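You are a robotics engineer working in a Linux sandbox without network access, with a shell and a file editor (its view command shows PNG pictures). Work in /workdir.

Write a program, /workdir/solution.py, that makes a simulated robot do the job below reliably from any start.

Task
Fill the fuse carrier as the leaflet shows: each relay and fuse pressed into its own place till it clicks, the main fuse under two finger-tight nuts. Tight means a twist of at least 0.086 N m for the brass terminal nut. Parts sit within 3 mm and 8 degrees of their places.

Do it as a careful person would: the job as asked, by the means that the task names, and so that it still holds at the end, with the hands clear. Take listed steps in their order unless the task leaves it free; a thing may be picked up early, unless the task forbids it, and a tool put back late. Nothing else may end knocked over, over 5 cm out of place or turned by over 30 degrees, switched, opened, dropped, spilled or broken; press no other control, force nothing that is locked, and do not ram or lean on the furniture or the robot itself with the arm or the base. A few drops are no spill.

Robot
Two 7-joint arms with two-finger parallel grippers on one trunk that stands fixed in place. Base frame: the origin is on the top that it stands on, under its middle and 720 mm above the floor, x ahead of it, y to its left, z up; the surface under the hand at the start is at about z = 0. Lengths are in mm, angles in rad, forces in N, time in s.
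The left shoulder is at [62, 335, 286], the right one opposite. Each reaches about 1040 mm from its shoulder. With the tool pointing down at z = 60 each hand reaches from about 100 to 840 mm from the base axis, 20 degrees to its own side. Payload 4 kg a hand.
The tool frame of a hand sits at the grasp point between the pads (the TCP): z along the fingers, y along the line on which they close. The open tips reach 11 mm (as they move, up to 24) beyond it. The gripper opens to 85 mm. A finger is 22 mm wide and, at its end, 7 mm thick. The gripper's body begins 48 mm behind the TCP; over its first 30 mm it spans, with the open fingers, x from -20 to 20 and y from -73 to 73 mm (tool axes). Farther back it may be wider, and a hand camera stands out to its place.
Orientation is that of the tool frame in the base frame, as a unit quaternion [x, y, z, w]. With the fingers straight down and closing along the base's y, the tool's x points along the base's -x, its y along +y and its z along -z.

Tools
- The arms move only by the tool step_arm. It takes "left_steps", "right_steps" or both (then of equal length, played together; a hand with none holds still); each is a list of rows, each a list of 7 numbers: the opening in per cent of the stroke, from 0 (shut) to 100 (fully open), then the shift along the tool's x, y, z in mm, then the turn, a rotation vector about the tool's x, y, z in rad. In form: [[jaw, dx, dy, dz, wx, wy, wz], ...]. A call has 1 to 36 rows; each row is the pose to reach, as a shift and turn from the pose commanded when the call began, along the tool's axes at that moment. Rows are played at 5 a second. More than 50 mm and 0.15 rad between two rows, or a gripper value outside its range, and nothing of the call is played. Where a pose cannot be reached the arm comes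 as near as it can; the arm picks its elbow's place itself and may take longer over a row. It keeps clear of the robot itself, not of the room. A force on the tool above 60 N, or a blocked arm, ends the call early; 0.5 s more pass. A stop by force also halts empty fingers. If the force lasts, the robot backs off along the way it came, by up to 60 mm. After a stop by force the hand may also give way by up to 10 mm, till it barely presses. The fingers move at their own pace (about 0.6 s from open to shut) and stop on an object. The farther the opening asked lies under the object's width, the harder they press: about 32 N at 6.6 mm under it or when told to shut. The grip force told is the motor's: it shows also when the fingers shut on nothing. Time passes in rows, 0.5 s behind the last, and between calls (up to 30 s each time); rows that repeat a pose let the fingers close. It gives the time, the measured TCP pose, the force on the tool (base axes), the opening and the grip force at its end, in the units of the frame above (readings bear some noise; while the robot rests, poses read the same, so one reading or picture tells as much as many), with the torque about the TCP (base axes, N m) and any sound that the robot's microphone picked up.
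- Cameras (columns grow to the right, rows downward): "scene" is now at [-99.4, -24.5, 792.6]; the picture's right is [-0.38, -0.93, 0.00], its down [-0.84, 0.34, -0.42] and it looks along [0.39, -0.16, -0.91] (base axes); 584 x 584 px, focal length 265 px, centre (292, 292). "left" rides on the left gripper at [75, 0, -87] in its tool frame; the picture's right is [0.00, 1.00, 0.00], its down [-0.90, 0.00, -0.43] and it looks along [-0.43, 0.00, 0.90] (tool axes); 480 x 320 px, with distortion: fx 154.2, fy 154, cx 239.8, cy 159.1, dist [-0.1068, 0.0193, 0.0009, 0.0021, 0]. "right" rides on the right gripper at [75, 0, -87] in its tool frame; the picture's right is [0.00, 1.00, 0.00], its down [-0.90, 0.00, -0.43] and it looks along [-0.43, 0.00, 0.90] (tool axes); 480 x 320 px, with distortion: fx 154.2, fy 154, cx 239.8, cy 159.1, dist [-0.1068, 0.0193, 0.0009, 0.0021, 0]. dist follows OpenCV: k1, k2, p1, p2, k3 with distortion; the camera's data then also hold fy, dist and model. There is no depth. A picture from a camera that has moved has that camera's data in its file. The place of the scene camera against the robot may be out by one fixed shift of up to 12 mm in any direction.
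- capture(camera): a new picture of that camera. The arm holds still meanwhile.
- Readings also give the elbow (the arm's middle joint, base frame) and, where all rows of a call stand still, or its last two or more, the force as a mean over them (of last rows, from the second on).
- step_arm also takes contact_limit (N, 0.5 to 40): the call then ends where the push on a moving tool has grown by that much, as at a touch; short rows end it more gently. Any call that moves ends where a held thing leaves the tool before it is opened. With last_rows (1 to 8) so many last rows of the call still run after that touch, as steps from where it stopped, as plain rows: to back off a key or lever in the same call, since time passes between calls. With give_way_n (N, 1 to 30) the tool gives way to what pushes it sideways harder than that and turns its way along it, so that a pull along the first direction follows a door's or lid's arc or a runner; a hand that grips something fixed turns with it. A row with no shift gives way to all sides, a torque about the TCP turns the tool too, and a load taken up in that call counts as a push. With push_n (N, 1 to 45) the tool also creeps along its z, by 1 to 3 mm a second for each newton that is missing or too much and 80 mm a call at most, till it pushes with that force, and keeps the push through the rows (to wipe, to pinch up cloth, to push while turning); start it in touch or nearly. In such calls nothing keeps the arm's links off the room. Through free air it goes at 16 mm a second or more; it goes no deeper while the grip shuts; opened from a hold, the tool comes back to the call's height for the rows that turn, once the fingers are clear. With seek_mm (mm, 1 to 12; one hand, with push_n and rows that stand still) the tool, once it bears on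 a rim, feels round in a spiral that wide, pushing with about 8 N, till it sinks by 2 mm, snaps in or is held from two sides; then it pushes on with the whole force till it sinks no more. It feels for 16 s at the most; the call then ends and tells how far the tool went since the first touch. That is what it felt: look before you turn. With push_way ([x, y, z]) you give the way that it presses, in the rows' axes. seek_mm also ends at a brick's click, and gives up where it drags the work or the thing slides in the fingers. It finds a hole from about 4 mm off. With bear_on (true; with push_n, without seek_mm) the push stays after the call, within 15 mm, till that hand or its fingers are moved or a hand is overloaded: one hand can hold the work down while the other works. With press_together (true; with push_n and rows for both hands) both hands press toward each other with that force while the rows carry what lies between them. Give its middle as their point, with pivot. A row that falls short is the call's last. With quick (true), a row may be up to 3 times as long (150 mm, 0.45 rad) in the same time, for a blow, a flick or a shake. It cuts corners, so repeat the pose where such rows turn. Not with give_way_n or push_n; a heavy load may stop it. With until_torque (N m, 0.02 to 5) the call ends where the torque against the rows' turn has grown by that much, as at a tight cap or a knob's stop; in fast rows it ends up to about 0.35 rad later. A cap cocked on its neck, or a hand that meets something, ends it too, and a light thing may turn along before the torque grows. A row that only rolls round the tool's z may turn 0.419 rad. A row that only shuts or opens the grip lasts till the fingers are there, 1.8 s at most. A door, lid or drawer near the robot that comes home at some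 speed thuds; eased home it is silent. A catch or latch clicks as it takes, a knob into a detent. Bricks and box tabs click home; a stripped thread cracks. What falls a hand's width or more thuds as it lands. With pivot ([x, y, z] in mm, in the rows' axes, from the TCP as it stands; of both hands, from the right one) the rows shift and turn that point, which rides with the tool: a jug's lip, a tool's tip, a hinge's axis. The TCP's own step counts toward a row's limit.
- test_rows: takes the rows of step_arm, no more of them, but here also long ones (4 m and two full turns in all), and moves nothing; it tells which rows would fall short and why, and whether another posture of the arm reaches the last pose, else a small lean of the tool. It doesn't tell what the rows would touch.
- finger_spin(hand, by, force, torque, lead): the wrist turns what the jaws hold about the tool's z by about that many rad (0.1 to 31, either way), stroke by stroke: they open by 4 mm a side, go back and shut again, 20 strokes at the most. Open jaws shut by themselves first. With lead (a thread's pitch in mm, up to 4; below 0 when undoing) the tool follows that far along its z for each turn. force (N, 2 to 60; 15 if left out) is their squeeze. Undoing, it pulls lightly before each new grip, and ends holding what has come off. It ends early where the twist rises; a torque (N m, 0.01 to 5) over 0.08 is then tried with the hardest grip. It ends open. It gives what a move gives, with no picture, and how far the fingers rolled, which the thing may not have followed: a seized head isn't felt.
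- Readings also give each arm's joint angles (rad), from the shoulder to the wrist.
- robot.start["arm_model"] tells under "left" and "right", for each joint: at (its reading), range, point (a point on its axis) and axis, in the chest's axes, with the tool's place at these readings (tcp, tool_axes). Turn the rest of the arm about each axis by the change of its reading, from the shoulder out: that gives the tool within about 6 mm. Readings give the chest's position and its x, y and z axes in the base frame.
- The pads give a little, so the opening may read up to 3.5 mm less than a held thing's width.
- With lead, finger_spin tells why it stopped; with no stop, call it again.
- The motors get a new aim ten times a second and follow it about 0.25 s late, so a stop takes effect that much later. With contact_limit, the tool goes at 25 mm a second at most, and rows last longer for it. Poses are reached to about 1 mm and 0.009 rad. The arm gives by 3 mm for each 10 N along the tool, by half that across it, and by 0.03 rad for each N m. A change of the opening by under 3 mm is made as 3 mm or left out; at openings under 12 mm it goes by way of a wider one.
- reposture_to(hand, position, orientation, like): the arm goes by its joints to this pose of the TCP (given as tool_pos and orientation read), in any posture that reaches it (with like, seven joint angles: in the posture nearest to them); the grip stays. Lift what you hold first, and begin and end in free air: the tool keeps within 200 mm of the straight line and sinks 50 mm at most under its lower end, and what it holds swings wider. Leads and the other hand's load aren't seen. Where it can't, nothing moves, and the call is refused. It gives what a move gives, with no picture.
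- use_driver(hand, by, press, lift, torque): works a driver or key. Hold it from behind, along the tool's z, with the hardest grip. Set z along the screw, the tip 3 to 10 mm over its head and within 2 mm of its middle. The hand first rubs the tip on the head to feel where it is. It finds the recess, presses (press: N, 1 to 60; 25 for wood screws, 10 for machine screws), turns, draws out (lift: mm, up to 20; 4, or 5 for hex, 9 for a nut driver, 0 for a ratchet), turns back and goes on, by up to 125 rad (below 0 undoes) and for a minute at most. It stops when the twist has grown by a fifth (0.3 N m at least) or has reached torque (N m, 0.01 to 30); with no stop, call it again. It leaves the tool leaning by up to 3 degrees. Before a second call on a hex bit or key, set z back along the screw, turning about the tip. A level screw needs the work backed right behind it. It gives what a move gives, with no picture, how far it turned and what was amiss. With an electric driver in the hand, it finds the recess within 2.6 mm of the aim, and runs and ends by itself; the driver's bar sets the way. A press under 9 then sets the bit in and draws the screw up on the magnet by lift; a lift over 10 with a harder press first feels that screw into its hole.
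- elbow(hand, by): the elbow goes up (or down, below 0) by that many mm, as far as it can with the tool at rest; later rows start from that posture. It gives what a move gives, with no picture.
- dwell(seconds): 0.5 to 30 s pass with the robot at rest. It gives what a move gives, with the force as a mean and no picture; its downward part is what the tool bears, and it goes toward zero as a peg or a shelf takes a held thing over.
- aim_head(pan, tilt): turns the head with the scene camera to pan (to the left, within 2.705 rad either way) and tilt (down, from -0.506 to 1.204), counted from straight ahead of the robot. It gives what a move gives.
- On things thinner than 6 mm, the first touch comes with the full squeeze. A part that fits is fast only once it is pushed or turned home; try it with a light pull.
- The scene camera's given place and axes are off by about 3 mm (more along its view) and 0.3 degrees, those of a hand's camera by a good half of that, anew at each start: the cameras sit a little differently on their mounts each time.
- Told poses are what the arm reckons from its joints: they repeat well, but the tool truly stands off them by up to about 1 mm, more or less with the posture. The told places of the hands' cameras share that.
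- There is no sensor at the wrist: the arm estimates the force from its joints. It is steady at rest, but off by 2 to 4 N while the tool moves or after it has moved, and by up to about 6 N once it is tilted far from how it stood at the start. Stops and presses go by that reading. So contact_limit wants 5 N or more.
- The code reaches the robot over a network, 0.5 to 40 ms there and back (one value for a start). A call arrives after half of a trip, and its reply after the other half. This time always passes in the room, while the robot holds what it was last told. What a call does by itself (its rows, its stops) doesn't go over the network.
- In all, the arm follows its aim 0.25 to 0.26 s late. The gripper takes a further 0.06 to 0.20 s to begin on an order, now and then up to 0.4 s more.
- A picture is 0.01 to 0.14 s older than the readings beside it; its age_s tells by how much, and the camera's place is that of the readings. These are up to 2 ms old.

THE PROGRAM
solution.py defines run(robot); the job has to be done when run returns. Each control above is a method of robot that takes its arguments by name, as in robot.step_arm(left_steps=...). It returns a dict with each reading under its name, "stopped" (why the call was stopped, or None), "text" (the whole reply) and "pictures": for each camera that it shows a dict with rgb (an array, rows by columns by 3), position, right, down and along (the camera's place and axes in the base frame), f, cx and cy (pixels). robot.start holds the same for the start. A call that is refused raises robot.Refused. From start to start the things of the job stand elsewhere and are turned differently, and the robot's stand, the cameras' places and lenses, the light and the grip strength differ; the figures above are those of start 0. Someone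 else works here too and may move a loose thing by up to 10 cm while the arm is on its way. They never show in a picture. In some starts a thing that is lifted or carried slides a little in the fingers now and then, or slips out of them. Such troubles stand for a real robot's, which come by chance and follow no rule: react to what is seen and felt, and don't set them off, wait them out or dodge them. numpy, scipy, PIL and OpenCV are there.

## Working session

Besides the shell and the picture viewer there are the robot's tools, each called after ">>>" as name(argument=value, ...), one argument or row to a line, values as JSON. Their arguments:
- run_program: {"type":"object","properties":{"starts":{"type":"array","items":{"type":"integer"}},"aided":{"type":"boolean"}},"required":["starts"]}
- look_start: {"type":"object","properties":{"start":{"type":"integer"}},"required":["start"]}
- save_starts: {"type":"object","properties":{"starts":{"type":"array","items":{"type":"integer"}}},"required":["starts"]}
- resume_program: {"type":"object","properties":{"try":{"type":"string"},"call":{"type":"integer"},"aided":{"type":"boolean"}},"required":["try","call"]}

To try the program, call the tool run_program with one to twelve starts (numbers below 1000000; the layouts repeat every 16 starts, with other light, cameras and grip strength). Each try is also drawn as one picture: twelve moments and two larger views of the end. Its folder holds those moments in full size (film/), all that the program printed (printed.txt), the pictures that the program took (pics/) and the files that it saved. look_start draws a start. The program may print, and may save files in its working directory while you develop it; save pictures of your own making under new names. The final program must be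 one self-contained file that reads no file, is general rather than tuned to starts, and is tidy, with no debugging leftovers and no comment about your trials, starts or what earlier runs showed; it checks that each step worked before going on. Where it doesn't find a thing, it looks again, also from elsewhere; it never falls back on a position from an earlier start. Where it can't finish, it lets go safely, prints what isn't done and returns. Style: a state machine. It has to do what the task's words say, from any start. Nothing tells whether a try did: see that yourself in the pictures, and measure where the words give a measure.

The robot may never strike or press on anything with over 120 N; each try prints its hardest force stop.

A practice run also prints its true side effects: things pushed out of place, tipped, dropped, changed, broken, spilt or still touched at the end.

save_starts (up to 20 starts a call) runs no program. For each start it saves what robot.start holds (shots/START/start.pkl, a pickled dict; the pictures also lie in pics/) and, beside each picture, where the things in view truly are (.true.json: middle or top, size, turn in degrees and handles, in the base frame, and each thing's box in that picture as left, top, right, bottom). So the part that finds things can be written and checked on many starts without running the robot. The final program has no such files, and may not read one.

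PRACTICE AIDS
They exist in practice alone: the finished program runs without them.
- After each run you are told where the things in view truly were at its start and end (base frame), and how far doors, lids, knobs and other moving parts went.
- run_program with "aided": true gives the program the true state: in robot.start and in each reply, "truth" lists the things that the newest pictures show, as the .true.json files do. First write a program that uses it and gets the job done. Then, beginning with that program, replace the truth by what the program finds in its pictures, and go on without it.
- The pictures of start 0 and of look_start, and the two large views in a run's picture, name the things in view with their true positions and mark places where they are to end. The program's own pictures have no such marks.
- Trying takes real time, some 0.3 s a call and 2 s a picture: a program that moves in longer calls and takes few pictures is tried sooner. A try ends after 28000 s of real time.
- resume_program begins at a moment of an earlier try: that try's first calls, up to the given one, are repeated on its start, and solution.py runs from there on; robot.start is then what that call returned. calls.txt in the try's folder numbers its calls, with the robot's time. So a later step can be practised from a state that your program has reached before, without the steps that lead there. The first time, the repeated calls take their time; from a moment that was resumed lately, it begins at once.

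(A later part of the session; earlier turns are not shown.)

```bash
cd /workdir; cat src/35_furniture.py src/40_parts.py
```

```text
# ---------------------------------------------------------------- finding the bench, carrier, leaflet and rack

def find_bench(view):
    """Outline of the green bench top as lowest and highest x and y."""
    xs, ys = np.arange(-300, 1000, 5.0), np.arange(-1200, 1200, 5.0)
    green = (greenness(view.sample(view.rgb, level_grid(pose(), xs, ys))) > 0.06).astype(np.uint8)
    green = cv2.morphologyEx(green, cv2.MORPH_OPEN, np.ones((9, 9), np.uint8))
    rows, columns = np.nonzero(green)
    if len(rows) < 5000:
        return None
    return np.array([[xs[rows.min()], ys[columns.min()]], [xs[rows.max()], ys[columns.max()]]])


def foreign(view, grid):
    """For points in space: 1 where the picture shows something else than the top, -1 on it, 0 where hidden."""
    return (1 - 2 * ramp(greenness(view.sample(view.rgb, grid)), 0.03, 0.1)) * view.shows(grid).astype(np.float32)


def best_match(frames, xs, ys, template_xs, template_ys, score_map):
    """The frame and score of the best match over some level frames; score_map rates all shifts on a grid."""
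    best = (-np.inf, None)
    for frame in frames:
        score = score_map(level_grid(frame, xs, ys))
        i, j = np.unravel_index(score.argmax(), score.shape)
        if score[i, j] > best[0]:
            best = (score[i, j], frame @ pose((xs[i] - template_xs[0], ys[j] - template_ys[0], 0)))
    return best


def find_carrier(view, bench):
    """The carrier's frame from afar: a slab with two rows of white labels."""
    step = 3.0
    x, y = np.arange(-90, 90.1, step), np.arange(-177, 177.1, step)
    slab = np.outer(soft_box(x, 70, 3), soft_box(y, 148, 6)).astype(np.float32)
    labels = sum(np.outer(soft_box(x - at, 4, 3), soft_box(y - 10, 80, 4)) for at in (17, -59))
    labels = labels[8:-8, 16:-16].astype(np.float32)

    def score_map(grid):
        blue = view.sample(view.rgb, grid)[8:-8, 16:-16, 2]
        return (cv2.matchTemplate(foreign(view, grid), slab, cv2.TM_CCOEFF_NORMED)
                + cv2.matchTemplate(blue, labels, cv2.TM_CCOEFF_NORMED))

    frames = [pose(Z * CARRIER_HEIGHT, turn(Z * yaw)) for yaw in np.radians(np.arange(-24, 25, 3))]
    score, frame = best_match(frames, np.arange(0, bench[1, 0] - 100, step), np.arange(*bench[:, 1], step),
                              x, y, score_map)
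    return frame if score > 0.9 else None


def find_leaflet(view, room):
    """The leaflet's frame: a big pale sheet with the green top before it and on both sides."""
    sheet = level_grid(SHEET_SLOPE, np.arange(3, 200, 10.0), np.arange(-205, 206, 10.0)).reshape(1, -1, 3)
    sides = level_grid(SHEET_SLOPE, np.arange(3, 200, 10.0), (-245, -235, -225, -215, 215, 225, 235, 245))
    before = level_grid(SHEET_SLOPE, np.arange(-37, 0, 10.0), np.arange(-245, 246, 10.0))
    around = np.hstack([sides.reshape(1, -1, 3), before.reshape(1, -1, 3)])

    def frame_at(place):
        return pose((place[0], place[1], 0), turn(Z * place[2]))

    def score(place):
        frame = frame_at(place)
        return (foreign(view, apply(frame, sheet)).sum() - foreign(view, apply(frame, around)).sum()) / sheet.shape[1]

    (_, right), (far, left) = room.bench
    starts = [(x, y, 0) for x in np.arange(room.carrier[0, 3] + 110, far - 120, 25)
              for y in np.arange(right + 260, left - 260, 40)]
    if not starts:
        return None
    place, top = climb(score, max(starts, key=score), (12, 20, 0.06), 4)
    return frame_at(place) if top > 0.5 else None


def wooden(rgb):
    red, green, blue = np.moveaxis(rgb + 1, -1, 0)
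    return (blue < 0.8 * red) & (blue > 0.15 * red) & (green > 0.6 * red) & (green < 0.92 * red)


def find_rack(views, carrier):
    """The rack's frame: the wooden block beside the carrier."""
    step = 1.0 if min(view.eye[2] for view in views) < 500 else 2.0
    x, y = np.arange(-70, 70.1, step), np.arange(-96, 96.1, step)
    inner = np.outer(soft_box(x, RACK.half[0], 1.5), soft_box(y, RACK.half[1], 1.5))
    template = ((2 * inner - 1) / inner.sum()).astype(np.float32)
    woods = [wooden(view.rgb).astype(np.float32) for view in views]

    def score_map(grid):
        seen = np.array([view.shows(grid) for view in views])
        wood = np.array([view.sample(image, grid) for view, image in zip(views, woods)])
        votes = (2 * np.where(seen, wood, 1).min(axis=0) - 1) * seen.any(axis=0)
        return cv2.matchTemplate(votes.astype(np.float32), template, cv2.TM_CCORR)

    level = moved(carrier, Z * (RACK_HEIGHT - CARRIER_HEIGHT))
    score, frame = best_match([level], np.arange(-220, 220, step), np.arange(-480, 480, step), x, y, score_map)
    if score < 0.25:
        return None
    frames = [twisted(frame, Z * yaw) for yaw in np.radians(np.arange(-12, 12.1, 1))]
    return best_match(frames, np.arange(-90, 90, step), np.arange(-116, 116, step), x, y, score_map)[1]


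def openings_in(view, carrier, reach):
    """The carrier's openings that a near picture shows, as points on the carrier and their pixels.

    The whole pattern is matched first, up to reach from where it is expected, then each opening on its own.
    """
    grey = view.rgb.mean(axis=2)
    x, y = np.arange(-62, 62.1), np.arange(-80, 135.1)
    pattern = sum(np.outer(soft_box(x - ox, hx, 1), soft_box(y - oy, hy, 1)) for ox, oy, hx, hy in OPENINGS[3:])
    pattern = (pattern - cv2.GaussianBlur(pattern, (0, 0), 4)).astype(np.float32)

    def score_map(grid):
        flat = view.sample(grey, grid) + 4
        darkness = 1 - flat / (cv2.medianBlur(flat.clip(0, 255).astype(np.uint8), 15) + 1.0)
        return cv2.matchTemplate((ramp(darkness, 0.1, 0.6) * view.shows(grid)).astype(np.float32), pattern, cv2.TM_CCORR)

    if reach:
        frames = [twisted(carrier, Z * yaw) for yaw in np.radians(np.arange(-4.5, 4.6, 1.5))]
        carrier = best_match(frames, np.arange(x[0] - reach, x[-1] + reach), np.arange(y[0] - reach, y[-1] + reach),
                             x, y, score_map)[1]
    points, pixels, step, play = [], [], 0.25, 14
    for ox, oy, hx, hy in OPENINGS:
        x, y = (np.arange(-half - 2.25, half + 2.26, step) for half in (hx, hy))
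        x, y = x - x.mean(), y - y.mean()
        centre = carrier @ pose((ox, oy, 0))
        if view.scale(centre[:3, 3]) > 1.9 or not view.shows(level_grid(centre, x[[0, -1]], y[[0, -1]])).all():
            continue
        template = (1 - np.outer(soft_box(x, hx, 1), soft_box(y, hy, 1))).astype(np.float32)
        xs, ys = (v[0] + step * np.arange(-play, len(v) + play) for v in (x, y))
        match = cv2.matchTemplate(view.sample(grey, level_grid(centre, xs, ys), cv2.INTER_CUBIC), template,
                                  cv2.TM_CCOEFF_NORMED)
        peak = np.array(np.unravel_index(match.argmax(), match.shape))
        if match.max() > 0.82 and peak.min() > 0 and peak.max() < 2 * play:
            shift = step * (np.array(ndimage.center_of_mass(np.maximum(match - match.max() + 0.02, 0))) - play)
            points.append((ox, oy, 0))
            pixels.append(view.project(apply(centre, [*shift, 0])))
    return np.array(points).reshape(-1, 3), np.array(pixels).reshape(-1, 2)


def nudged(frame, twist):
    return frame @ pose(twist[:3], turn(twist[3:]))


def fit_carrier(views, sightings, carrier, carrier_play, mount_play):
    """Fits the carrier's frame and a correction of the camera's place to the openings seen.

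    The plays say how far each of the six shifts and turns may be off.
    """
    plays = np.concatenate([carrier_play, mount_play])

    def misfit(values):
        twist = values * plays
        frame, error = nudged(carrier, twist[:6]), nudged(np.eye(4), twist[6:])
        errors = [(view.project(apply(frame, points), view.camera @ error) - pixels).ravel() / 0.25
                  for view, (points, pixels) in zip(views, sightings)]
        return np.concatenate(errors + [values])

    twist = least_squares(misfit, np.zeros(12), loss="soft_l1").x * plays
    return nudged(carrier, twist[:6]), nudged(np.eye(4), twist[6:])


# ---------------------------------------------------------------- finding the parts

# Colours as shares of red, green and blue, after the picture is balanced on the bench's top.
TOP_TONE = np.array([0.787, 1.0, 0.796], np.float32)
SHARES = {"red": (0.68, 0.17, 0.15), "orange": (0.595, 0.305, 0.1), "brass": (0.485, 0.375, 0.14),
          "yellow": (0.495, 0.41, 0.095), "green": (0.195, 0.555, 0.25), "blue": (0.14, 0.28, 0.58),
          "pink": (0.425, 0.262, 0.313)}
PLAIN = ("black", "grey")
WOOD_HUE = 0.54


def hue_and_strength(shares):
    """Polar coordinates of colours about a point between grey and the top's green."""
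    shares = np.asarray(shares, np.float32)
    red, green, blue = np.moveaxis(shares - np.float32((0.322, 0.354, 0.324)), -1, 0)
    a, b = (2 * red - green - blue) / math.sqrt(6), (green - blue) / math.sqrt(2)
    return np.arctan2(b, a), np.hypot(a, b)


class Tints:
    """What each pixel of a view says for and against the parts' materials."""

    def __init__(self, view, top_colour):
        tone = view.rgb * (TOP_TONE / top_colour)
        soft = cv2.GaussianBlur(tone, (0, 0), 0.6) + 0.03
        shares = soft / soft.sum(axis=2, keepdims=True)
        self.hue, self.strength = hue_and_strength(shares)
        green, light = shares[..., 1] - 1 / 3, tone.mean(axis=2)
        weight = ((np.abs(green - 0.05) < 0.028) & (self.strength < 0.09) & (light > 0.4) & (view.bare > 0))

        def nearby(values, usual):
            sums = [cv2.GaussianBlur(cv2.resize(image, None, fx=0.25, fy=0.25, interpolation=cv2.INTER_AREA), (0, 0), 4)
                    for image in (values * weight, weight.astype(np.float32))]
            return cv2.resize((sums[0] + 0.01 * usual) / (sums[1] + 0.01), light.shape[::-1])

        self.light = light / nearby(light, TOP_TONE.mean())
        self.whiteness = tone.min(axis=2)
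        self.vivid = ramp(self.strength, 0.06, 0.12)
        self.top = (ramp(green / nearby(green, 0.052), 0.25, 0.75) * ramp(self.light, 0.25, 0.45)
                    * ramp(self.light, 1.7, 1.3) * ramp(self.strength, 0.17, 0.1))
        self.free, self.bare = view.free.astype(np.float32), view.bare.astype(np.float32)
        self.wood = view.wood
        self.cache = {}

    def own(self, colour):
        """How surely each pixel has a colour."""
        if colour in PLAIN:
            return (1 - self.top) * (1 - self.vivid) * self.bare
        off = np.abs(wrap(self.hue - hue_and_strength(SHARES[colour])[0]))
        own = ramp(off, 0.36, 0.2) * (ramp(self.strength, 0.1, 0.17) if colour == "green" else self.vivid)
        if colour in ("orange", "brass", "yellow"):
            own *= 1 - self.wood * np.maximum(ramp(np.abs(wrap(self.hue - WOOD_HUE)), 0.2, 0.12),
                                              ramp(self.strength, 0.2, 0.14))
        if colour == "blue":
            own *= np.maximum(self.bare, ramp(self.strength, 0.17, 0.22))
        return own * self.free

    def evidence(self, colour):
        """Two channels from -1 to 1: for a body of a colour, and for metal or white."""
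        if colour not in self.cache:
            own, pale = self.own(colour), (1 - self.top) * (1 - self.vivid)
            other = 0.3 * self.free * (self.vivid if colour in PLAIN else 1)
            against = self.top * self.free
            body = own - (1 - own) * np.maximum(against, other)
            metal = 0.7 * (pale * self.bare - np.maximum(against, self.vivid * self.free) * (1 - pale))
            self.cache[colour] = np.dstack([body, metal]).astype(np.float32)
        return self.cache[colour]


PAINTS = {"body": (255, 0), "metal": (0, 255), "cap": (0, 255), "hole": (0, 0)}


@functools.lru_cache(maxsize=None)
def paint_list(kind):
    solids = kind.solids + kind.marks
    corners = [solid.corners() for solid in solids]
    return solids, np.vstack(corners), np.cumsum([0] + [len(c) for c in corners])


def paint(view, kind, frame):
    """How a part would show: its cover of the pixels by body and by metal, and where that patch begins."""
    solids, corners, ends = paint_list(kind)
    pixels = view.project(apply(frame, corners))
    low = np.floor(pixels.min(axis=0)).astype(int) - 1
    width, height = np.minimum(np.ceil(pixels.max(axis=0)).astype(int) + 2 - low, 200)
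    fine = np.round(((pixels - low + 0.5) * 4 - 0.5) * 4).astype(np.int32)
    canvas = np.zeros((4 * height, 4 * width, 2), np.uint8)
    eye = (view.eye - frame[:3, 3]) @ frame[:3, :3]

    def layer(i):
        """The body lies at 0; what sticks out of a face is before or behind it as that face is seen or not."""
        centre = solids[i].frame[:3, 3]
        if i == 0:
            return 0
        axis = np.abs((centre - solids[0].frame[:3, 3]) / (solids[0].half + solids[0].radius)).argmax()
        outward = np.sign(centre[axis] - solids[0].frame[axis, 3])
        before = outward * (eye[axis] - solids[0].frame[axis, 3]) > solids[0].half[axis] + solids[0].radius * (axis < 2)
        return i if before else i - len(solids)

    for i in sorted(range(len(solids)), key=layer):
        cv2.fillConvexPoly(canvas, cv2.convexHull(fine[ends[i]:ends[i + 1]]), PAINTS[solids[i].material], shift=2)
    return cv2.resize(canvas, (width, height), interpolation=cv2.INTER_AREA).astype(np.float32) / 255, low


def patch(image, low, shape):
    """A piece of an image, with zeros beyond its border."""
    out = np.zeros(tuple(shape[:2]) + image.shape[2:], np.float32)
    x0, y0 = np.maximum(low, 0)
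    x1, y1 = np.minimum(low + shape[1::-1], image.shape[1::-1])
    if x1 > x0 and y1 > y0:
        out[y0 - low[1]:y1 - low[1], x0 - low[0]:x1 - low[0]] = image[y0:y1, x0:x1]
    return out


def support(views, kind, colour, frame):
    """The evidence for a part in a frame, and the most that the views could give, both in pixels."""
    total = most = 0.0
    for view in views:
        cover, low = paint(view, kind, frame)
        total += float((cover * patch(view.tints.evidence(colour), low, cover.shape)).sum())
        most += float((cover[..., 0] * patch(view.tints.free, low, cover.shape)).sum()
                      + 0.4 * (cover[..., 1] * patch(view.tints.bare, low, cover.shape)).sum())
    return total, most


def resting_frames(kind):
    """The turns in which a part may lie on a level top, each with its height and the index of that way to lie."""
    for index, up in enumerate(kind.rests):
        rotation = turn_onto(up, Z)
        height = -(kind.corners @ up).min()
        half_turn = abs(up[2]) > 0.5 or kind is MAIN
        yaws = [0] if kind is NUT and half_turn else np.arange(12 if half_turn else 24) * math.pi / 12
        for yaw in yaws:
            yield index, pose(Z * height, turn(Z * yaw) @ rotation)


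def ground_under(view, pixel, room):
    """Where the ray of a pixel meets the top that it shows."""
    for frame, half in room.tops():
        point = view.hit(pixel, frame[2, 3] + 6)
        if (np.abs(apply(inverse(frame), point)[:2]) < half - 3).all():
            return frame[2, 3]
    return 0.0


def guesses(view, pixel, ground, sort):
    """The best frame of a sort of part near a pixel for each way that it may lie, with its evidence."""
    kind, colour = sort
    evidence, best = view.tints.evidence(colour), {}
    for index, frame in resting_frames(kind):
        frame = moved(frame, Z * ground)
        core = apply(frame, (kind.low + kind.high) / 2)
        centre = view.hit(pixel, core[2])
        frame = moved(frame, centre - core)
        cover, low = paint(view, kind, frame)
        play = math.ceil(7 / view.scale(centre))
        field = patch(evidence, low - play, np.add(cover.shape[:2], 2 * play))
        match = cv2.matchTemplate(field, cover, cv2.TM_CCORR)
        if match.max() > best.get(index, (0,))[0]:
            shift = np.array(np.unravel_index(match.argmax(), match.shape)[::-1]) - play
            best[index] = (match.max(), moved(frame, view.hit(pixel + shift, core[2]) - centre))
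    return [(value * (0.9 if index else 1), index, frame) for index, (value, frame) in best.items()]


def settled(views, sort, frame):
    """Refines a lying part's frame. Two views give its height and lean as well."""
    kind, colour = sort
    ray = frame[:3, 3] - views[0].eye
    ray /= ray[2]
    size = support(views, kind, colour, frame)[1]

    def frame_at(v):
        v = np.pad(v, (0, 6 - len(v)))
        return twisted(moved(frame, (v[0], v[1], 0) + ray * v[3]), (v[4], v[5], v[2]))

    def score(v):
        stray = 0.002 * abs(v[3]) + 0.12 * math.hypot(*v[4:]) if len(v) > 3 else 0
        trial = frame_at(v)
        sunk = max(0, -1 - apply(trial, kind.corners)[:, 2].min())
        return support(views, kind, colour, trial)[0] - size * (stray + 0.02 * sunk)

    if len(views) == 1:
        best, value = climb(score, np.zeros(3), (1.5, 1.5, 0.1), 2)
    else:
        start = max(((0, 0, 0, lift, 0, 0) for lift in range(-45, 46, 3)), key=score)
        best, value = climb(score, start, (1.2, 1.2, 0.1, 2, 0.16, 0.16), 3)
    return value, frame_at(best)


def colours_of(view, blob):
    """The colours that a blob of pixels may have, each with a weight."""
    tints = view.tints
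    strength = tints.strength[blob]
    if np.median(tints.vivid[blob]) < 0.5:
        light = np.median(tints.light[blob])
        return {"black": ramp(light, 1.1, 0.7) ** 0.5, "grey": ramp(light, 0.55, 0.95) ** 0.5}
    sound = strength >= np.percentile(strength, 60)
    hue = np.angle((strength * np.exp(1j * tints.hue[blob]))[sound].sum())
    return {colour: 1 - (wrap(hue - hue_and_strength(shares)[0]) / 0.55) ** 2 for colour, shares in SHARES.items()}


def identify(views, blob, room):
    """The part that a blob of the first view shows, or None."""
    view = views[0]
    depth = cv2.distanceTransform(blob.astype(np.uint8), cv2.DIST_L2, 3)
    pixel = np.array(ndimage.center_of_mass(np.maximum(depth - 0.6 * depth.max(), 0))[::-1])
    weights, ground = colours_of(view, blob), ground_under(view, pixel, room)
    ranked = sorted(((value * weights[sort[1]], index, sort, frame) for sort in SORTS if weights.get(sort[1], 0) > 0.5
                     for value, index, frame in guesses(view, pixel, ground, sort)), key=lambda guess: -guess[0])
    results = []
    for rough, index, sort, frame in ranked[:3 + len(views)]:
        if rough > 0.65 * ranked[0][0]:
            value, frame = settled(views, sort, frame)
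            results.append((value * weights[sort[1]] * (0.9 if index else 1), sort, frame))
    if not results:
        return None
    best, sort, frame = max(results, key=lambda result: result[0])
    total, most = support(views, *sort, frame)
    thing = Thing(*sort, frame, total / max(most, 1), {sort for value, sort, _ in results if value > 0.6 * best})
    thing.blur = view.scale(thing.middle)
    return thing if thing.merit > 0.4 else None


def blobs_in(view, room):
    """Masks of the patches that may be loose parts, the most vivid colours first, each with its place."""
    tints = view.tints
    clear = 1 - view.cover(room.fitted_solids() + placed(STUDS, room.carrier) + placed([SHEET], room.leaflet), 2.5)
    for colours, least in ((("green",), 70), (("blue",), 70), (("red", "pink"), 70), (("yellow", "brass"), 60),
                           (("orange",), 70), (("black",), 380)):
        mask = (np.max([tints.own(colour) for colour in colours], axis=0) > 0.5) & (clear > 0)
        mask = cv2.morphologyEx(mask.astype(np.uint8), cv2.MORPH_CLOSE, np.ones((3, 3), np.uint8))
        count, labels, stats, centres = cv2.connectedComponentsWithStats(mask)
        for i in np.nonzero(stats[1:, 4] > 8)[0] + 1:
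            place = view.hit(centres[i], 6)
            if room.on_bench(place, 0) and least < stats[i, 4] * view.scale(place) ** 2 < 9000:
                yield labels == i, place


def sees_well(view, places, mask=None):
    """Which places on the bench a view shows from above, near enough and with their surroundings."""
    around = np.asarray(places)[..., None, :] + [(14, 0, 0), (-14, 0, 0), (0, 14, 0), (0, -14, 0)]
    return (view.slant(places) < 0.9) & (view.scale(places) < 2.9) & view.shows(around, mask).all(axis=-1)


def take_stock(view, room):
    """Brings the list of loose parts up to date with a view."""
    taken = np.zeros_like(view.free)
    for thing in list(room.loose):
        total, most = support([view], *thing.sort, thing.frame)
        if sees_well(view, thing.middle, view.bare) and (total < 0.2 * most or view.scale(thing.middle) < 0.7 * thing.blur):
            room.loose.remove(thing)
        else:
            taken |= view.cover(thing.solids(), 4)
    for blob, place in blobs_in(view, room):
        for _ in range(2):
            rest = blob & (taken == 0)
            if rest.sum() < 0.35 * blob.sum() or not sees_well(view, place):
                break
            thing = identify([view], rest, room)
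            if thing is None:
                break
            room.loose.append(thing)
            taken |= view.cover(thing.solids(), 4)


def examine(views, thing, room):
    """What two near views show at the place of a loose part, or None."""
    others = views[0].cover([solid for other in room.loose if other is not thing for solid in other.solids()], 0)
    near = views[0].cover([disc(*thing.middle[:2], 22, thing.middle[2] - 8, thing.middle[2] + 14)], 0) > others
    blobs = [blob & (others == 0) for blob, _ in blobs_in(views[0], room) if (blob & near).sum() > 0.25 * blob.sum()]
    for blob in sorted(blobs, key=lambda blob: -(views[0].tints.own(thing.colour) * blob * near).sum())[:2]:
        found = identify(views, blob, room)
        if found:
            return found
    return None


def whiteness_of(views, frame, patch_points):
    """How white a flat patch on a part's top shows, in the view that faces it best."""
    view = max(views, key=lambda view: unit(view.eye - frame[:3, 3]) @ frame[:3, 2])
    return float(view.sample(view.tints.whiteness, apply(frame, patch_points)).mean())


def right_way_round(views, thing):
    """A held part's frame, turned among those that look alike so that stripe or cap are where they show."""
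    if thing.kind is RELAY:
        stripe = level_grid(pose(Z * RELAY.high[2]), np.linspace(-11.4, -9.4, 3), np.linspace(-7, 7, 8))
        frames = [thing.frame @ pose(rotation=turn(Z * k * math.pi / 2)) for k in range(4)]
        whites = np.array([whiteness_of(views, frame, stripe) for frame in frames])
        return frames[np.abs(whites - np.median(whites)).argmax()]
    if thing.kind is CARTRIDGE:
        frames = [thing.frame, thing.frame @ pose(rotation=turn(X * math.pi))]
        return max(frames, key=lambda frame: support(views, *thing.sort, frame)[0])
    return thing.frame


def held_frame(views, thing, tool):
    """Where a held part sits: it may have slid along the pads and turned between them."""
    kind, colour = thing.sort
    pivot = apply(tool, Z * (tip_reach(20) - 5))
    size = max(support(views, kind, colour, thing.frame)[1], 1)

    def frame_at(v):
        swing = turn(tool[:3, 1] * v[2])
        offset = swing @ (thing.middle - pivot) + tool[:3, :3] @ (v[0], v[3], v[1])
        return pose(pivot + offset, swing @ thing.frame[:3, :3])

    def score(v):
        stray = 0.004 * math.hypot(v[0], v[1]) + 0.15 * abs(v[2]) + 0.01 * v[3] ** 2
        return support(views, kind, colour, frame_at(v))[0] / size - stray

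    starts = itertools.product((0, -4, 4, -8, 8), (0, -4, 4, 8), (0, -0.2, 0.2, -0.45, 0.45), (0,))
    best, value = climb(score, max(starts, key=score), (1.6, 1.6, 0.08, 0.8), 4)
    return frame_at(best * (1, 1, 1, 0)), value
```

```bash
cd /workdir; cat src/45_arm.py
```

```text
# ---------------------------------------------------------------- moving the arms

# Balls that enclose an arm: shares of the upper arm and forearm, and places in the tool frame, with their radii.
UPPER_BALLS = np.array([(0.35, 58), (0.55, 58), (0.72, 58), (0.87, 58), (1.0, 62)])
FORE_BALLS = np.array([(0.25, 52), (0.5, 48), (0.75, 48), (1.0, 52)])
WRIST_BALLS = np.array([(0, 0, -255, 48), (0, 0, -200, 50), (30, 0, -175, 42)], float)
HAND_BALLS = np.array([(0, 0, -120, 60), (86, 0, -97, 29), (-40, 0, -100, 28), (0, 45, -62, 41), (0, -45, -62, 41),
                       (0, 32, -25, 32), (0, -32, -25, 32), (0, 20, 8, 25), (0, -20, 8, 25), (0, 0, 28, 33)], float)
BALL_RADII = np.concatenate([UPPER_BALLS[:, 1], FORE_BALLS[:, 1], WRIST_BALLS[:, 3], HAND_BALLS[:, 3]])
LINKS = slice(0, len(BALL_RADII) - len(HAND_BALLS))
HAND = slice(LINKS.stop, None)
TRAVEL_MARGIN = 14.0


def travel_cost(a, b):
    """About the time for a move by the joints."""
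    span = np.abs(a - b)
    return 0.7 * span.max(axis=-1) + 0.1 * span.sum(axis=-1)


class Station:
    """The postures in which an arm can go straight through some poses, each row with its cost."""

    def __init__(self, arm, poses, postures, costs):
        self.arm, self.poses, self.postures, self.costs = arm, poses, postures, costs

    def __bool__(self):
        return len(self.costs) > 0

    def costs_from(self, joints):
        return self.costs + travel_cost(joints[..., None, :], self.postures[:, 0])

    def cost(self):
        return self.costs_from(self.arm.joints).min()

    def only(self, rows):
        return Station(self.arm, self.poses, self.postures[rows], self.costs[rows])


class Arm:
    """One arm with its hand, its camera and what it holds."""

    def __init__(self, rig, hand):
        self.rig, self.hand = rig, hand
        self.chain = Chain(rig.readings["arm_model"][hand], np.array(rig.readings["chest position"]))
        self.aim, self.opening = self.tool, min(self.gap, FULL_GAP)
        self.mount_error = np.eye(4)
        self.load = None            # the thing that it holds
        self.grip = None            # that thing's frame in the tool frame
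        self.retreat = None         # where it draws back to while it is among things
        self.top_colour = None      # the bench's colour as its camera shows it
        self.random = np.random.default_rng(0)

    def reading(self, name):
        return np.array(self.rig.readings[f"{self.hand}_{name}"], float)

    @property
    def tool(self):
        return pose(self.reading("tool_pos"), Rotation.from_quat(self.reading("orientation")).as_matrix())

    @property
    def joints(self):
        return self.reading("joint angles")

    @property
    def gap(self):
        return float(np.clip(self.reading("finger_gap"), 0, FULL_GAP))

    @property
    def other(self):
        return next(arm for arm in self.rig.arms if arm is not self)

    # ------------------------------------------------ its shape

    def balls(self, joints):
        elbow, wrist, tcp, rotation = (part[:, None] for part in self.chain.forward(joints))
        riding = np.vstack([WRIST_BALLS, HAND_BALLS])[:, :3] @ rotation[:, 0].transpose(0, 2, 1) + tcp
        upper = self.chain.shoulder + UPPER_BALLS[:, :1] * (elbow - self.chain.shoulder)
        return np.concatenate([upper, elbow + FORE_BALLS[:, :1] * (wrist - elbow), riding], axis=1)

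    def solids(self, joints=None):
        """The links and the hand as they stand, or would in a posture."""
        elbow, wrist, tcp, rotation = (part[0] for part in self.chain.forward(self.joints if joints is None else joints))
        tool = self.tool if joints is None else pose(tcp, rotation)
        upper, fore = unit(elbow - self.chain.shoulder), unit(wrist - elbow)
        links = [rod(self.chain.shoulder - 45 * upper, elbow + 50 * upper, 60),
                 rod(elbow - 45 * fore, wrist + 45 * fore, 52),
                 disc(0, 0, 50, -self.chain.hand - 45, -145).placed(tool),
                 block(35, 0, 35, 46, -190, -150).placed(tool)]
        return links + placed(hand_solids(round(self.gap)), tool)

    def clearance(self, joints, bulk, which=slice(None)):
        """How far the arm stays from the solids and from its own upper arm, in each of a stack of postures."""
        balls = self.balls(joints)
        room = (bulk.distance(balls[:, which]) - BALL_RADII[which]).min(axis=1)
        own = np.linalg.norm(balls[:, HAND, None] - balls[:, None, :len(UPPER_BALLS)], axis=-1)
        return np.minimum(room, (own - BALL_RADII[HAND, None] - UPPER_BALLS[:, 1]).min(axis=(1, 2)))

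    # ------------------------------------------------ planning

    def discomfort(self, joints):
        """The cost of postures near a joint's end or a singularity, or with the elbow low."""
        slack = self.chain.slack(joints)
        cost = 3 * np.maximum(0.4 - slack, 0).sum(axis=1) + 4 * np.maximum(0.35 - np.abs(joints[:, 5]), 0)
        cost += 2 * np.maximum(0.2 - np.abs(joints[:, 1]), 0) + 6 * np.maximum(0.6 - joints[:, 3], 0)
        cost += np.maximum(480 - self.chain.forward(joints)[0][:, 2], 0) / 150
        return np.where((slack.min(axis=1) > 0.03) & (joints[:, 3] > 0.25), cost, np.inf)

    def station(self, poses, bulk=None):
        """The ways to stand at the first of some poses so that straight moves reach the others."""
        postures, costs = None, None
        for tool in reversed(poses):
            joints = self.chain.postures(tool)
            if not len(joints):
                return Station(self, poses, np.zeros((0, len(poses), 7)), np.zeros(0))
            cost = self.discomfort(joints)
            if bulk is not None:
                room = self.clearance(joints, bulk, LINKS)
                cost = np.where(room > 4, cost + np.maximum(30 - room, 0) / 20, np.inf)
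            if postures is None:
                postures, costs = joints[:, None], cost
            else:
                jump = np.abs(joints[:, None] - postures[:, 0]).max(axis=-1)
                nearest = jump.argmin(axis=1)
                jump = jump.min(axis=1)
                costs = np.where(jump < 0.8, np.maximum(costs[nearest], cost) + jump, np.inf)
                postures = np.concatenate([joints[:, None], postures[nearest]], axis=1)
        return Station(self, poses, postures, costs).only(np.isfinite(costs))

    @staticmethod
    def path_through(waypoints):
        return [np.linspace(a, b, math.ceil(np.abs(b - a) @ (14, 14, 11, 11, 6, 6, 2)) + 2)
                for a, b in zip(waypoints, waypoints[1:])]

    def passable(self, waypoints, bulk):
        path = np.vstack(self.path_through(waypoints))
        room = self.clearance(path, bulk)
        if self.load:
            tcp = self.chain.forward(path)[2]
            low, high = self.rig.room.bench
            inside = np.minimum(tcp[:, :2] - low - 60, high - 150 - tcp[:, :2]).min(axis=1)
            room = np.minimum(room, np.minimum(inside, 450 - tcp[:, 2]))
        needed = np.minimum(room[0] - 2 + 15 * np.abs(path - path[0]).max(axis=1),
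                            room[-1] - 2 + 15 * np.abs(path - path[-1]).max(axis=1))
        return bool((room >= np.minimum(needed, TRAVEL_MARGIN)).all())

    def route(self, goal, bulk):
        """Waypoints of a free path by the joints, or None."""
        start = self.joints
        if self.passable([start, goal], bulk):
            return [start, goal]
        for spread in (0.15, 0.3, 0.5, 0.8):
            detours = []
            for _ in range(30):
                shift = self.random.normal(0, spread, 7) + self.random.normal(0, spread / 2, (2, 7))
                shares = self.random.uniform((0, 0.6), (0.4, 1))[:, None]
                vias = np.clip(start + shares * (goal - start) + shift * (1, 1, 1, 1, 1, 1, 0.3),
                               self.chain.range[:, 0] + 0.15, self.chain.range[:, 1] - 0.15)
                detours += [np.array([start, *vias, goal]), np.array([start, vias.mean(axis=0), goal])]
            for waypoints in sorted(detours, key=lambda w: travel_cost(w[:-1], w[1:]).sum() + 0.3 * len(w)):
                if self.clearance(waypoints[1:-1], bulk).min() > TRAVEL_MARGIN and self.passable(waypoints, bulk):
                    return list(waypoints)
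        return None

    def obstacles(self):
        return Bulk(self.rig.room.bounds() + self.rig.room.fixtures() + self.other.solids() + [
            Solid(thing.frame, np.ptp(thing.kind.corners, axis=0) / 2)
            for thing in self.rig.room.loose + list(self.rig.room.fitted.values())])

    # ------------------------------------------------ moving

    def follow(self, waypoints):
        """Moves by the joints, in stretches over which the tool keeps near a straight line."""
        for path in self.path_through(waypoints):
            _, _, tcp, rotation = self.chain.forward(path)
            i = 0
            while i < len(path) - 1:
                for j in range(len(path) - 1, i, -1):
                    stray = np.linalg.norm(tcp[i:j + 1] - np.linspace(tcp[i], tcp[j], j - i + 1), axis=1).max()
                    if stray < 150 and tcp[i:j + 1, 2].min() > min(tcp[i, 2], tcp[j, 2]) - 30:
                        break
                self.rig.call("reposture_to", hand=self.hand, position=tcp[j].tolist(), like=path[j].tolist(),
                              orientation=Rotation.from_matrix(rotation[j]).as_quat().tolist())
                self.aim, i = pose(tcp[j], rotation[j]), j
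                if self.rig.stopped or np.abs(self.joints - path[j]).max() > 0.5:
                    self.aim = self.tool
                    raise Trouble(f"the {self.hand} arm didn't get there: {self.rig.stopped or 'another posture'}")
                self.check_hold()

    def make_way(self, solids, wanted):
        """Moves to the nearest posture that leaves some solids the wanted room."""
        bulk, avoid = self.obstacles(), Bulk(solids)
        if self.clearance(self.joints, avoid)[0] > wanted / 3:
            return
        goals = self.joints + self.random.normal(0, 1, (500, 7)) * np.linspace(0.1, 0.9, 500)[:, None] * (
            1, 1, 1, 1, 0.6, 0.6, 0)
        goals = goals[(self.chain.slack(goals)[:, :6] > 0.2).all(axis=1)]
        goals = goals[(self.clearance(goals, avoid) > wanted) & (self.clearance(goals, bulk) > 40)]
        for goal in goals[np.argsort(travel_cost(goals, self.joints) + self.discomfort(goals).clip(0, 9))[:8]]:
            waypoints = self.route(goal, bulk)
            if waypoints:
                return self.follow(waypoints)
        raise Trouble(f"the {self.hand} arm can't make way")

    def travel(self, station, alone=False):
        """Goes through free air to a station's first pose. The other arm makes way unless it has to stay."""
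        costs = station.costs_from(self.joints)
        in_way = Bulk(self.other.solids())
        crowding = np.min([self.clearance(station.postures[:, k], in_way, LINKS) for k in (0, -1)], axis=0)
        costs = costs + np.where(crowding < 15, np.inf if alone else 1.0, 0)
        for attempt, row in enumerate(np.argsort(costs)[:8]):
            postures = station.postures[row]
            if not alone:
                needed = [solid for joints in postures for solid in self.solids(joints)]
                self.other.make_way(needed + (self.solids() if attempt else []), 90 + 30 * min(attempt, 4))
            waypoints = self.route(postures[0], self.obstacles()) if np.isfinite(costs[row]) else None
            if waypoints:
                return self.follow(waypoints)
        raise Trouble(f"the {self.hand} arm finds no free way")

    def rows_to(self, target, pace):
        distance, angle = apart(self.aim, target)
        count, back = max(1, math.ceil(max(distance / pace, angle / 0.13))), inverse(self.aim)
        steps = [back @ between(self.aim, target, k / count) for k in range(1, count + 1)]
        return [[100 * self.opening / FULL_GAP, *step[:3, 3].tolist(), *turn_of(step[:3, :3]).tolist()] for step in steps]

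    def move(self, target=None, opening=None, pace=40.0, hold=1, **options):
        """Moves the tool on a straight line. Tells whether the call was stopped."""
        if opening is not None:
            self.opening = float(min(opening, FULL_GAP))
        target = self.aim if target is None else target
        rows = self.rows_to(target, pace)
        self.rig.call("step_arm", **{f"{self.hand}_steps": rows + rows[-1:] * hold}, **options)
        strayed = self.rig.stopped or "push_n" in options or apart(self.tool, target)[0] > 12
        self.aim = self.tool if strayed else target
        self.check_hold()
        return bool(self.rig.stopped)

    def reach(self, target, **options):
        """A straight move that has to arrive."""
        self.move(target, **options)
        distance, angle = apart(self.tool, target)
        if distance > 2.5 or angle > 0.04:
            raise Trouble(f"the {self.hand} hand ended {distance:.0f} mm from its aim: {self.rig.stopped}")

    def trim(self, target):
        """Takes out what the tool falls short of a pose."""
        self.reach(target, hold=2)
        for _ in range(2):
            error = target[:3, 3] - self.tool[:3, 3]
            if np.linalg.norm(error[:2]) > 0.35:
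                self.move(moved(self.aim, error), hold=2)

    def withdraw(self):
        """Goes back out of the narrow place that the hand is in."""
        if self.retreat is not None:
            target, self.retreat = self.retreat, None
            self.move(target, pace=30, hold=2)

    def check_hold(self):
        if self.load and self.gap < 5:
            raise Trouble(f"the {self.load.name} has left the fingers")
        if self.load:
            self.load.frame = self.tool @ self.grip

    def take(self, thing, frame):
        """Notes that the shut fingers hold a part, which they have centred and squared between them."""
        grip = inverse(self.tool) @ frame
        if thing.kind is not NUT:
            across = grip[:3, np.abs(grip[1, :3]).argmax()]
            grip = twisted(grip, turn_of(turn_onto(across, np.sign(across[1]) * Y)))
        grip[1, 3] -= apply(grip, (thing.kind.low + thing.kind.high) / 2)[1]
        self.load, self.grip = thing, grip
        self.check_hold()

    def look(self):
        picture = self.rig.robot.capture(camera=self.hand)["pictures"][self.hand]
        return self.rig.view(picture, self)


class Rig:
    """The robot: its latest readings, its arms and the room that it knows."""

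    def __init__(self, robot):
        self.robot, self.readings = robot, dict(robot.start)
        self.arms = [Arm(self, hand) for hand in HANDS]
        self.room = Room([arm.chain.shoulder for arm in self.arms])

    @property
    def stopped(self):
        return self.readings.get("stopped")

    def call(self, name, **arguments):
        try:
            self.readings.update(getattr(self.robot, name)(**arguments))
        except self.robot.Refused as refusal:
            raise Trouble(f"{name} was refused: {refusal}") from None

    def view(self, picture, owner=None):
        """A picture, with what the robot hides in it marked and, once the room is known, its colours sorted."""
        view = View(picture, owner.mount_error if owner else np.eye(4))
        behind = []
        view.free &= 1 - view.cover(POST[:3] + self.room.columns, 3)
        for arm in self.arms:
            solids = arm.solids()
            links, hand = (solids[:2], solids[4:-4]) if arm is owner else (solids[:4], solids[4:])
            if arm.load:
                side = apply(inverse(arm.tool), view.eye)[1]
                far = [finger for finger, sign in zip(hand[:6], (-1, 1) * 3) if sign * side < arm.gap / 2]
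                hand, behind = [solid for solid in hand if solid not in far], behind + far
            view.free &= 1 - (view.cover(links, 3) | view.cover(hand, 0.5 if arm is owner or arm.load else 3))
        if owner:
            view.expect(self.room, behind)
            top = (greenness(view.rgb) > 0.06) & (view.bare > 0)
            if top.sum() > 8000 or owner.top_colour is None:
                owner.top_colour = np.median(view.rgb[top], axis=0) if top.any() else 90 * TOP_TONE
            view.tints = Tints(view, owner.top_colour)
        return view
```

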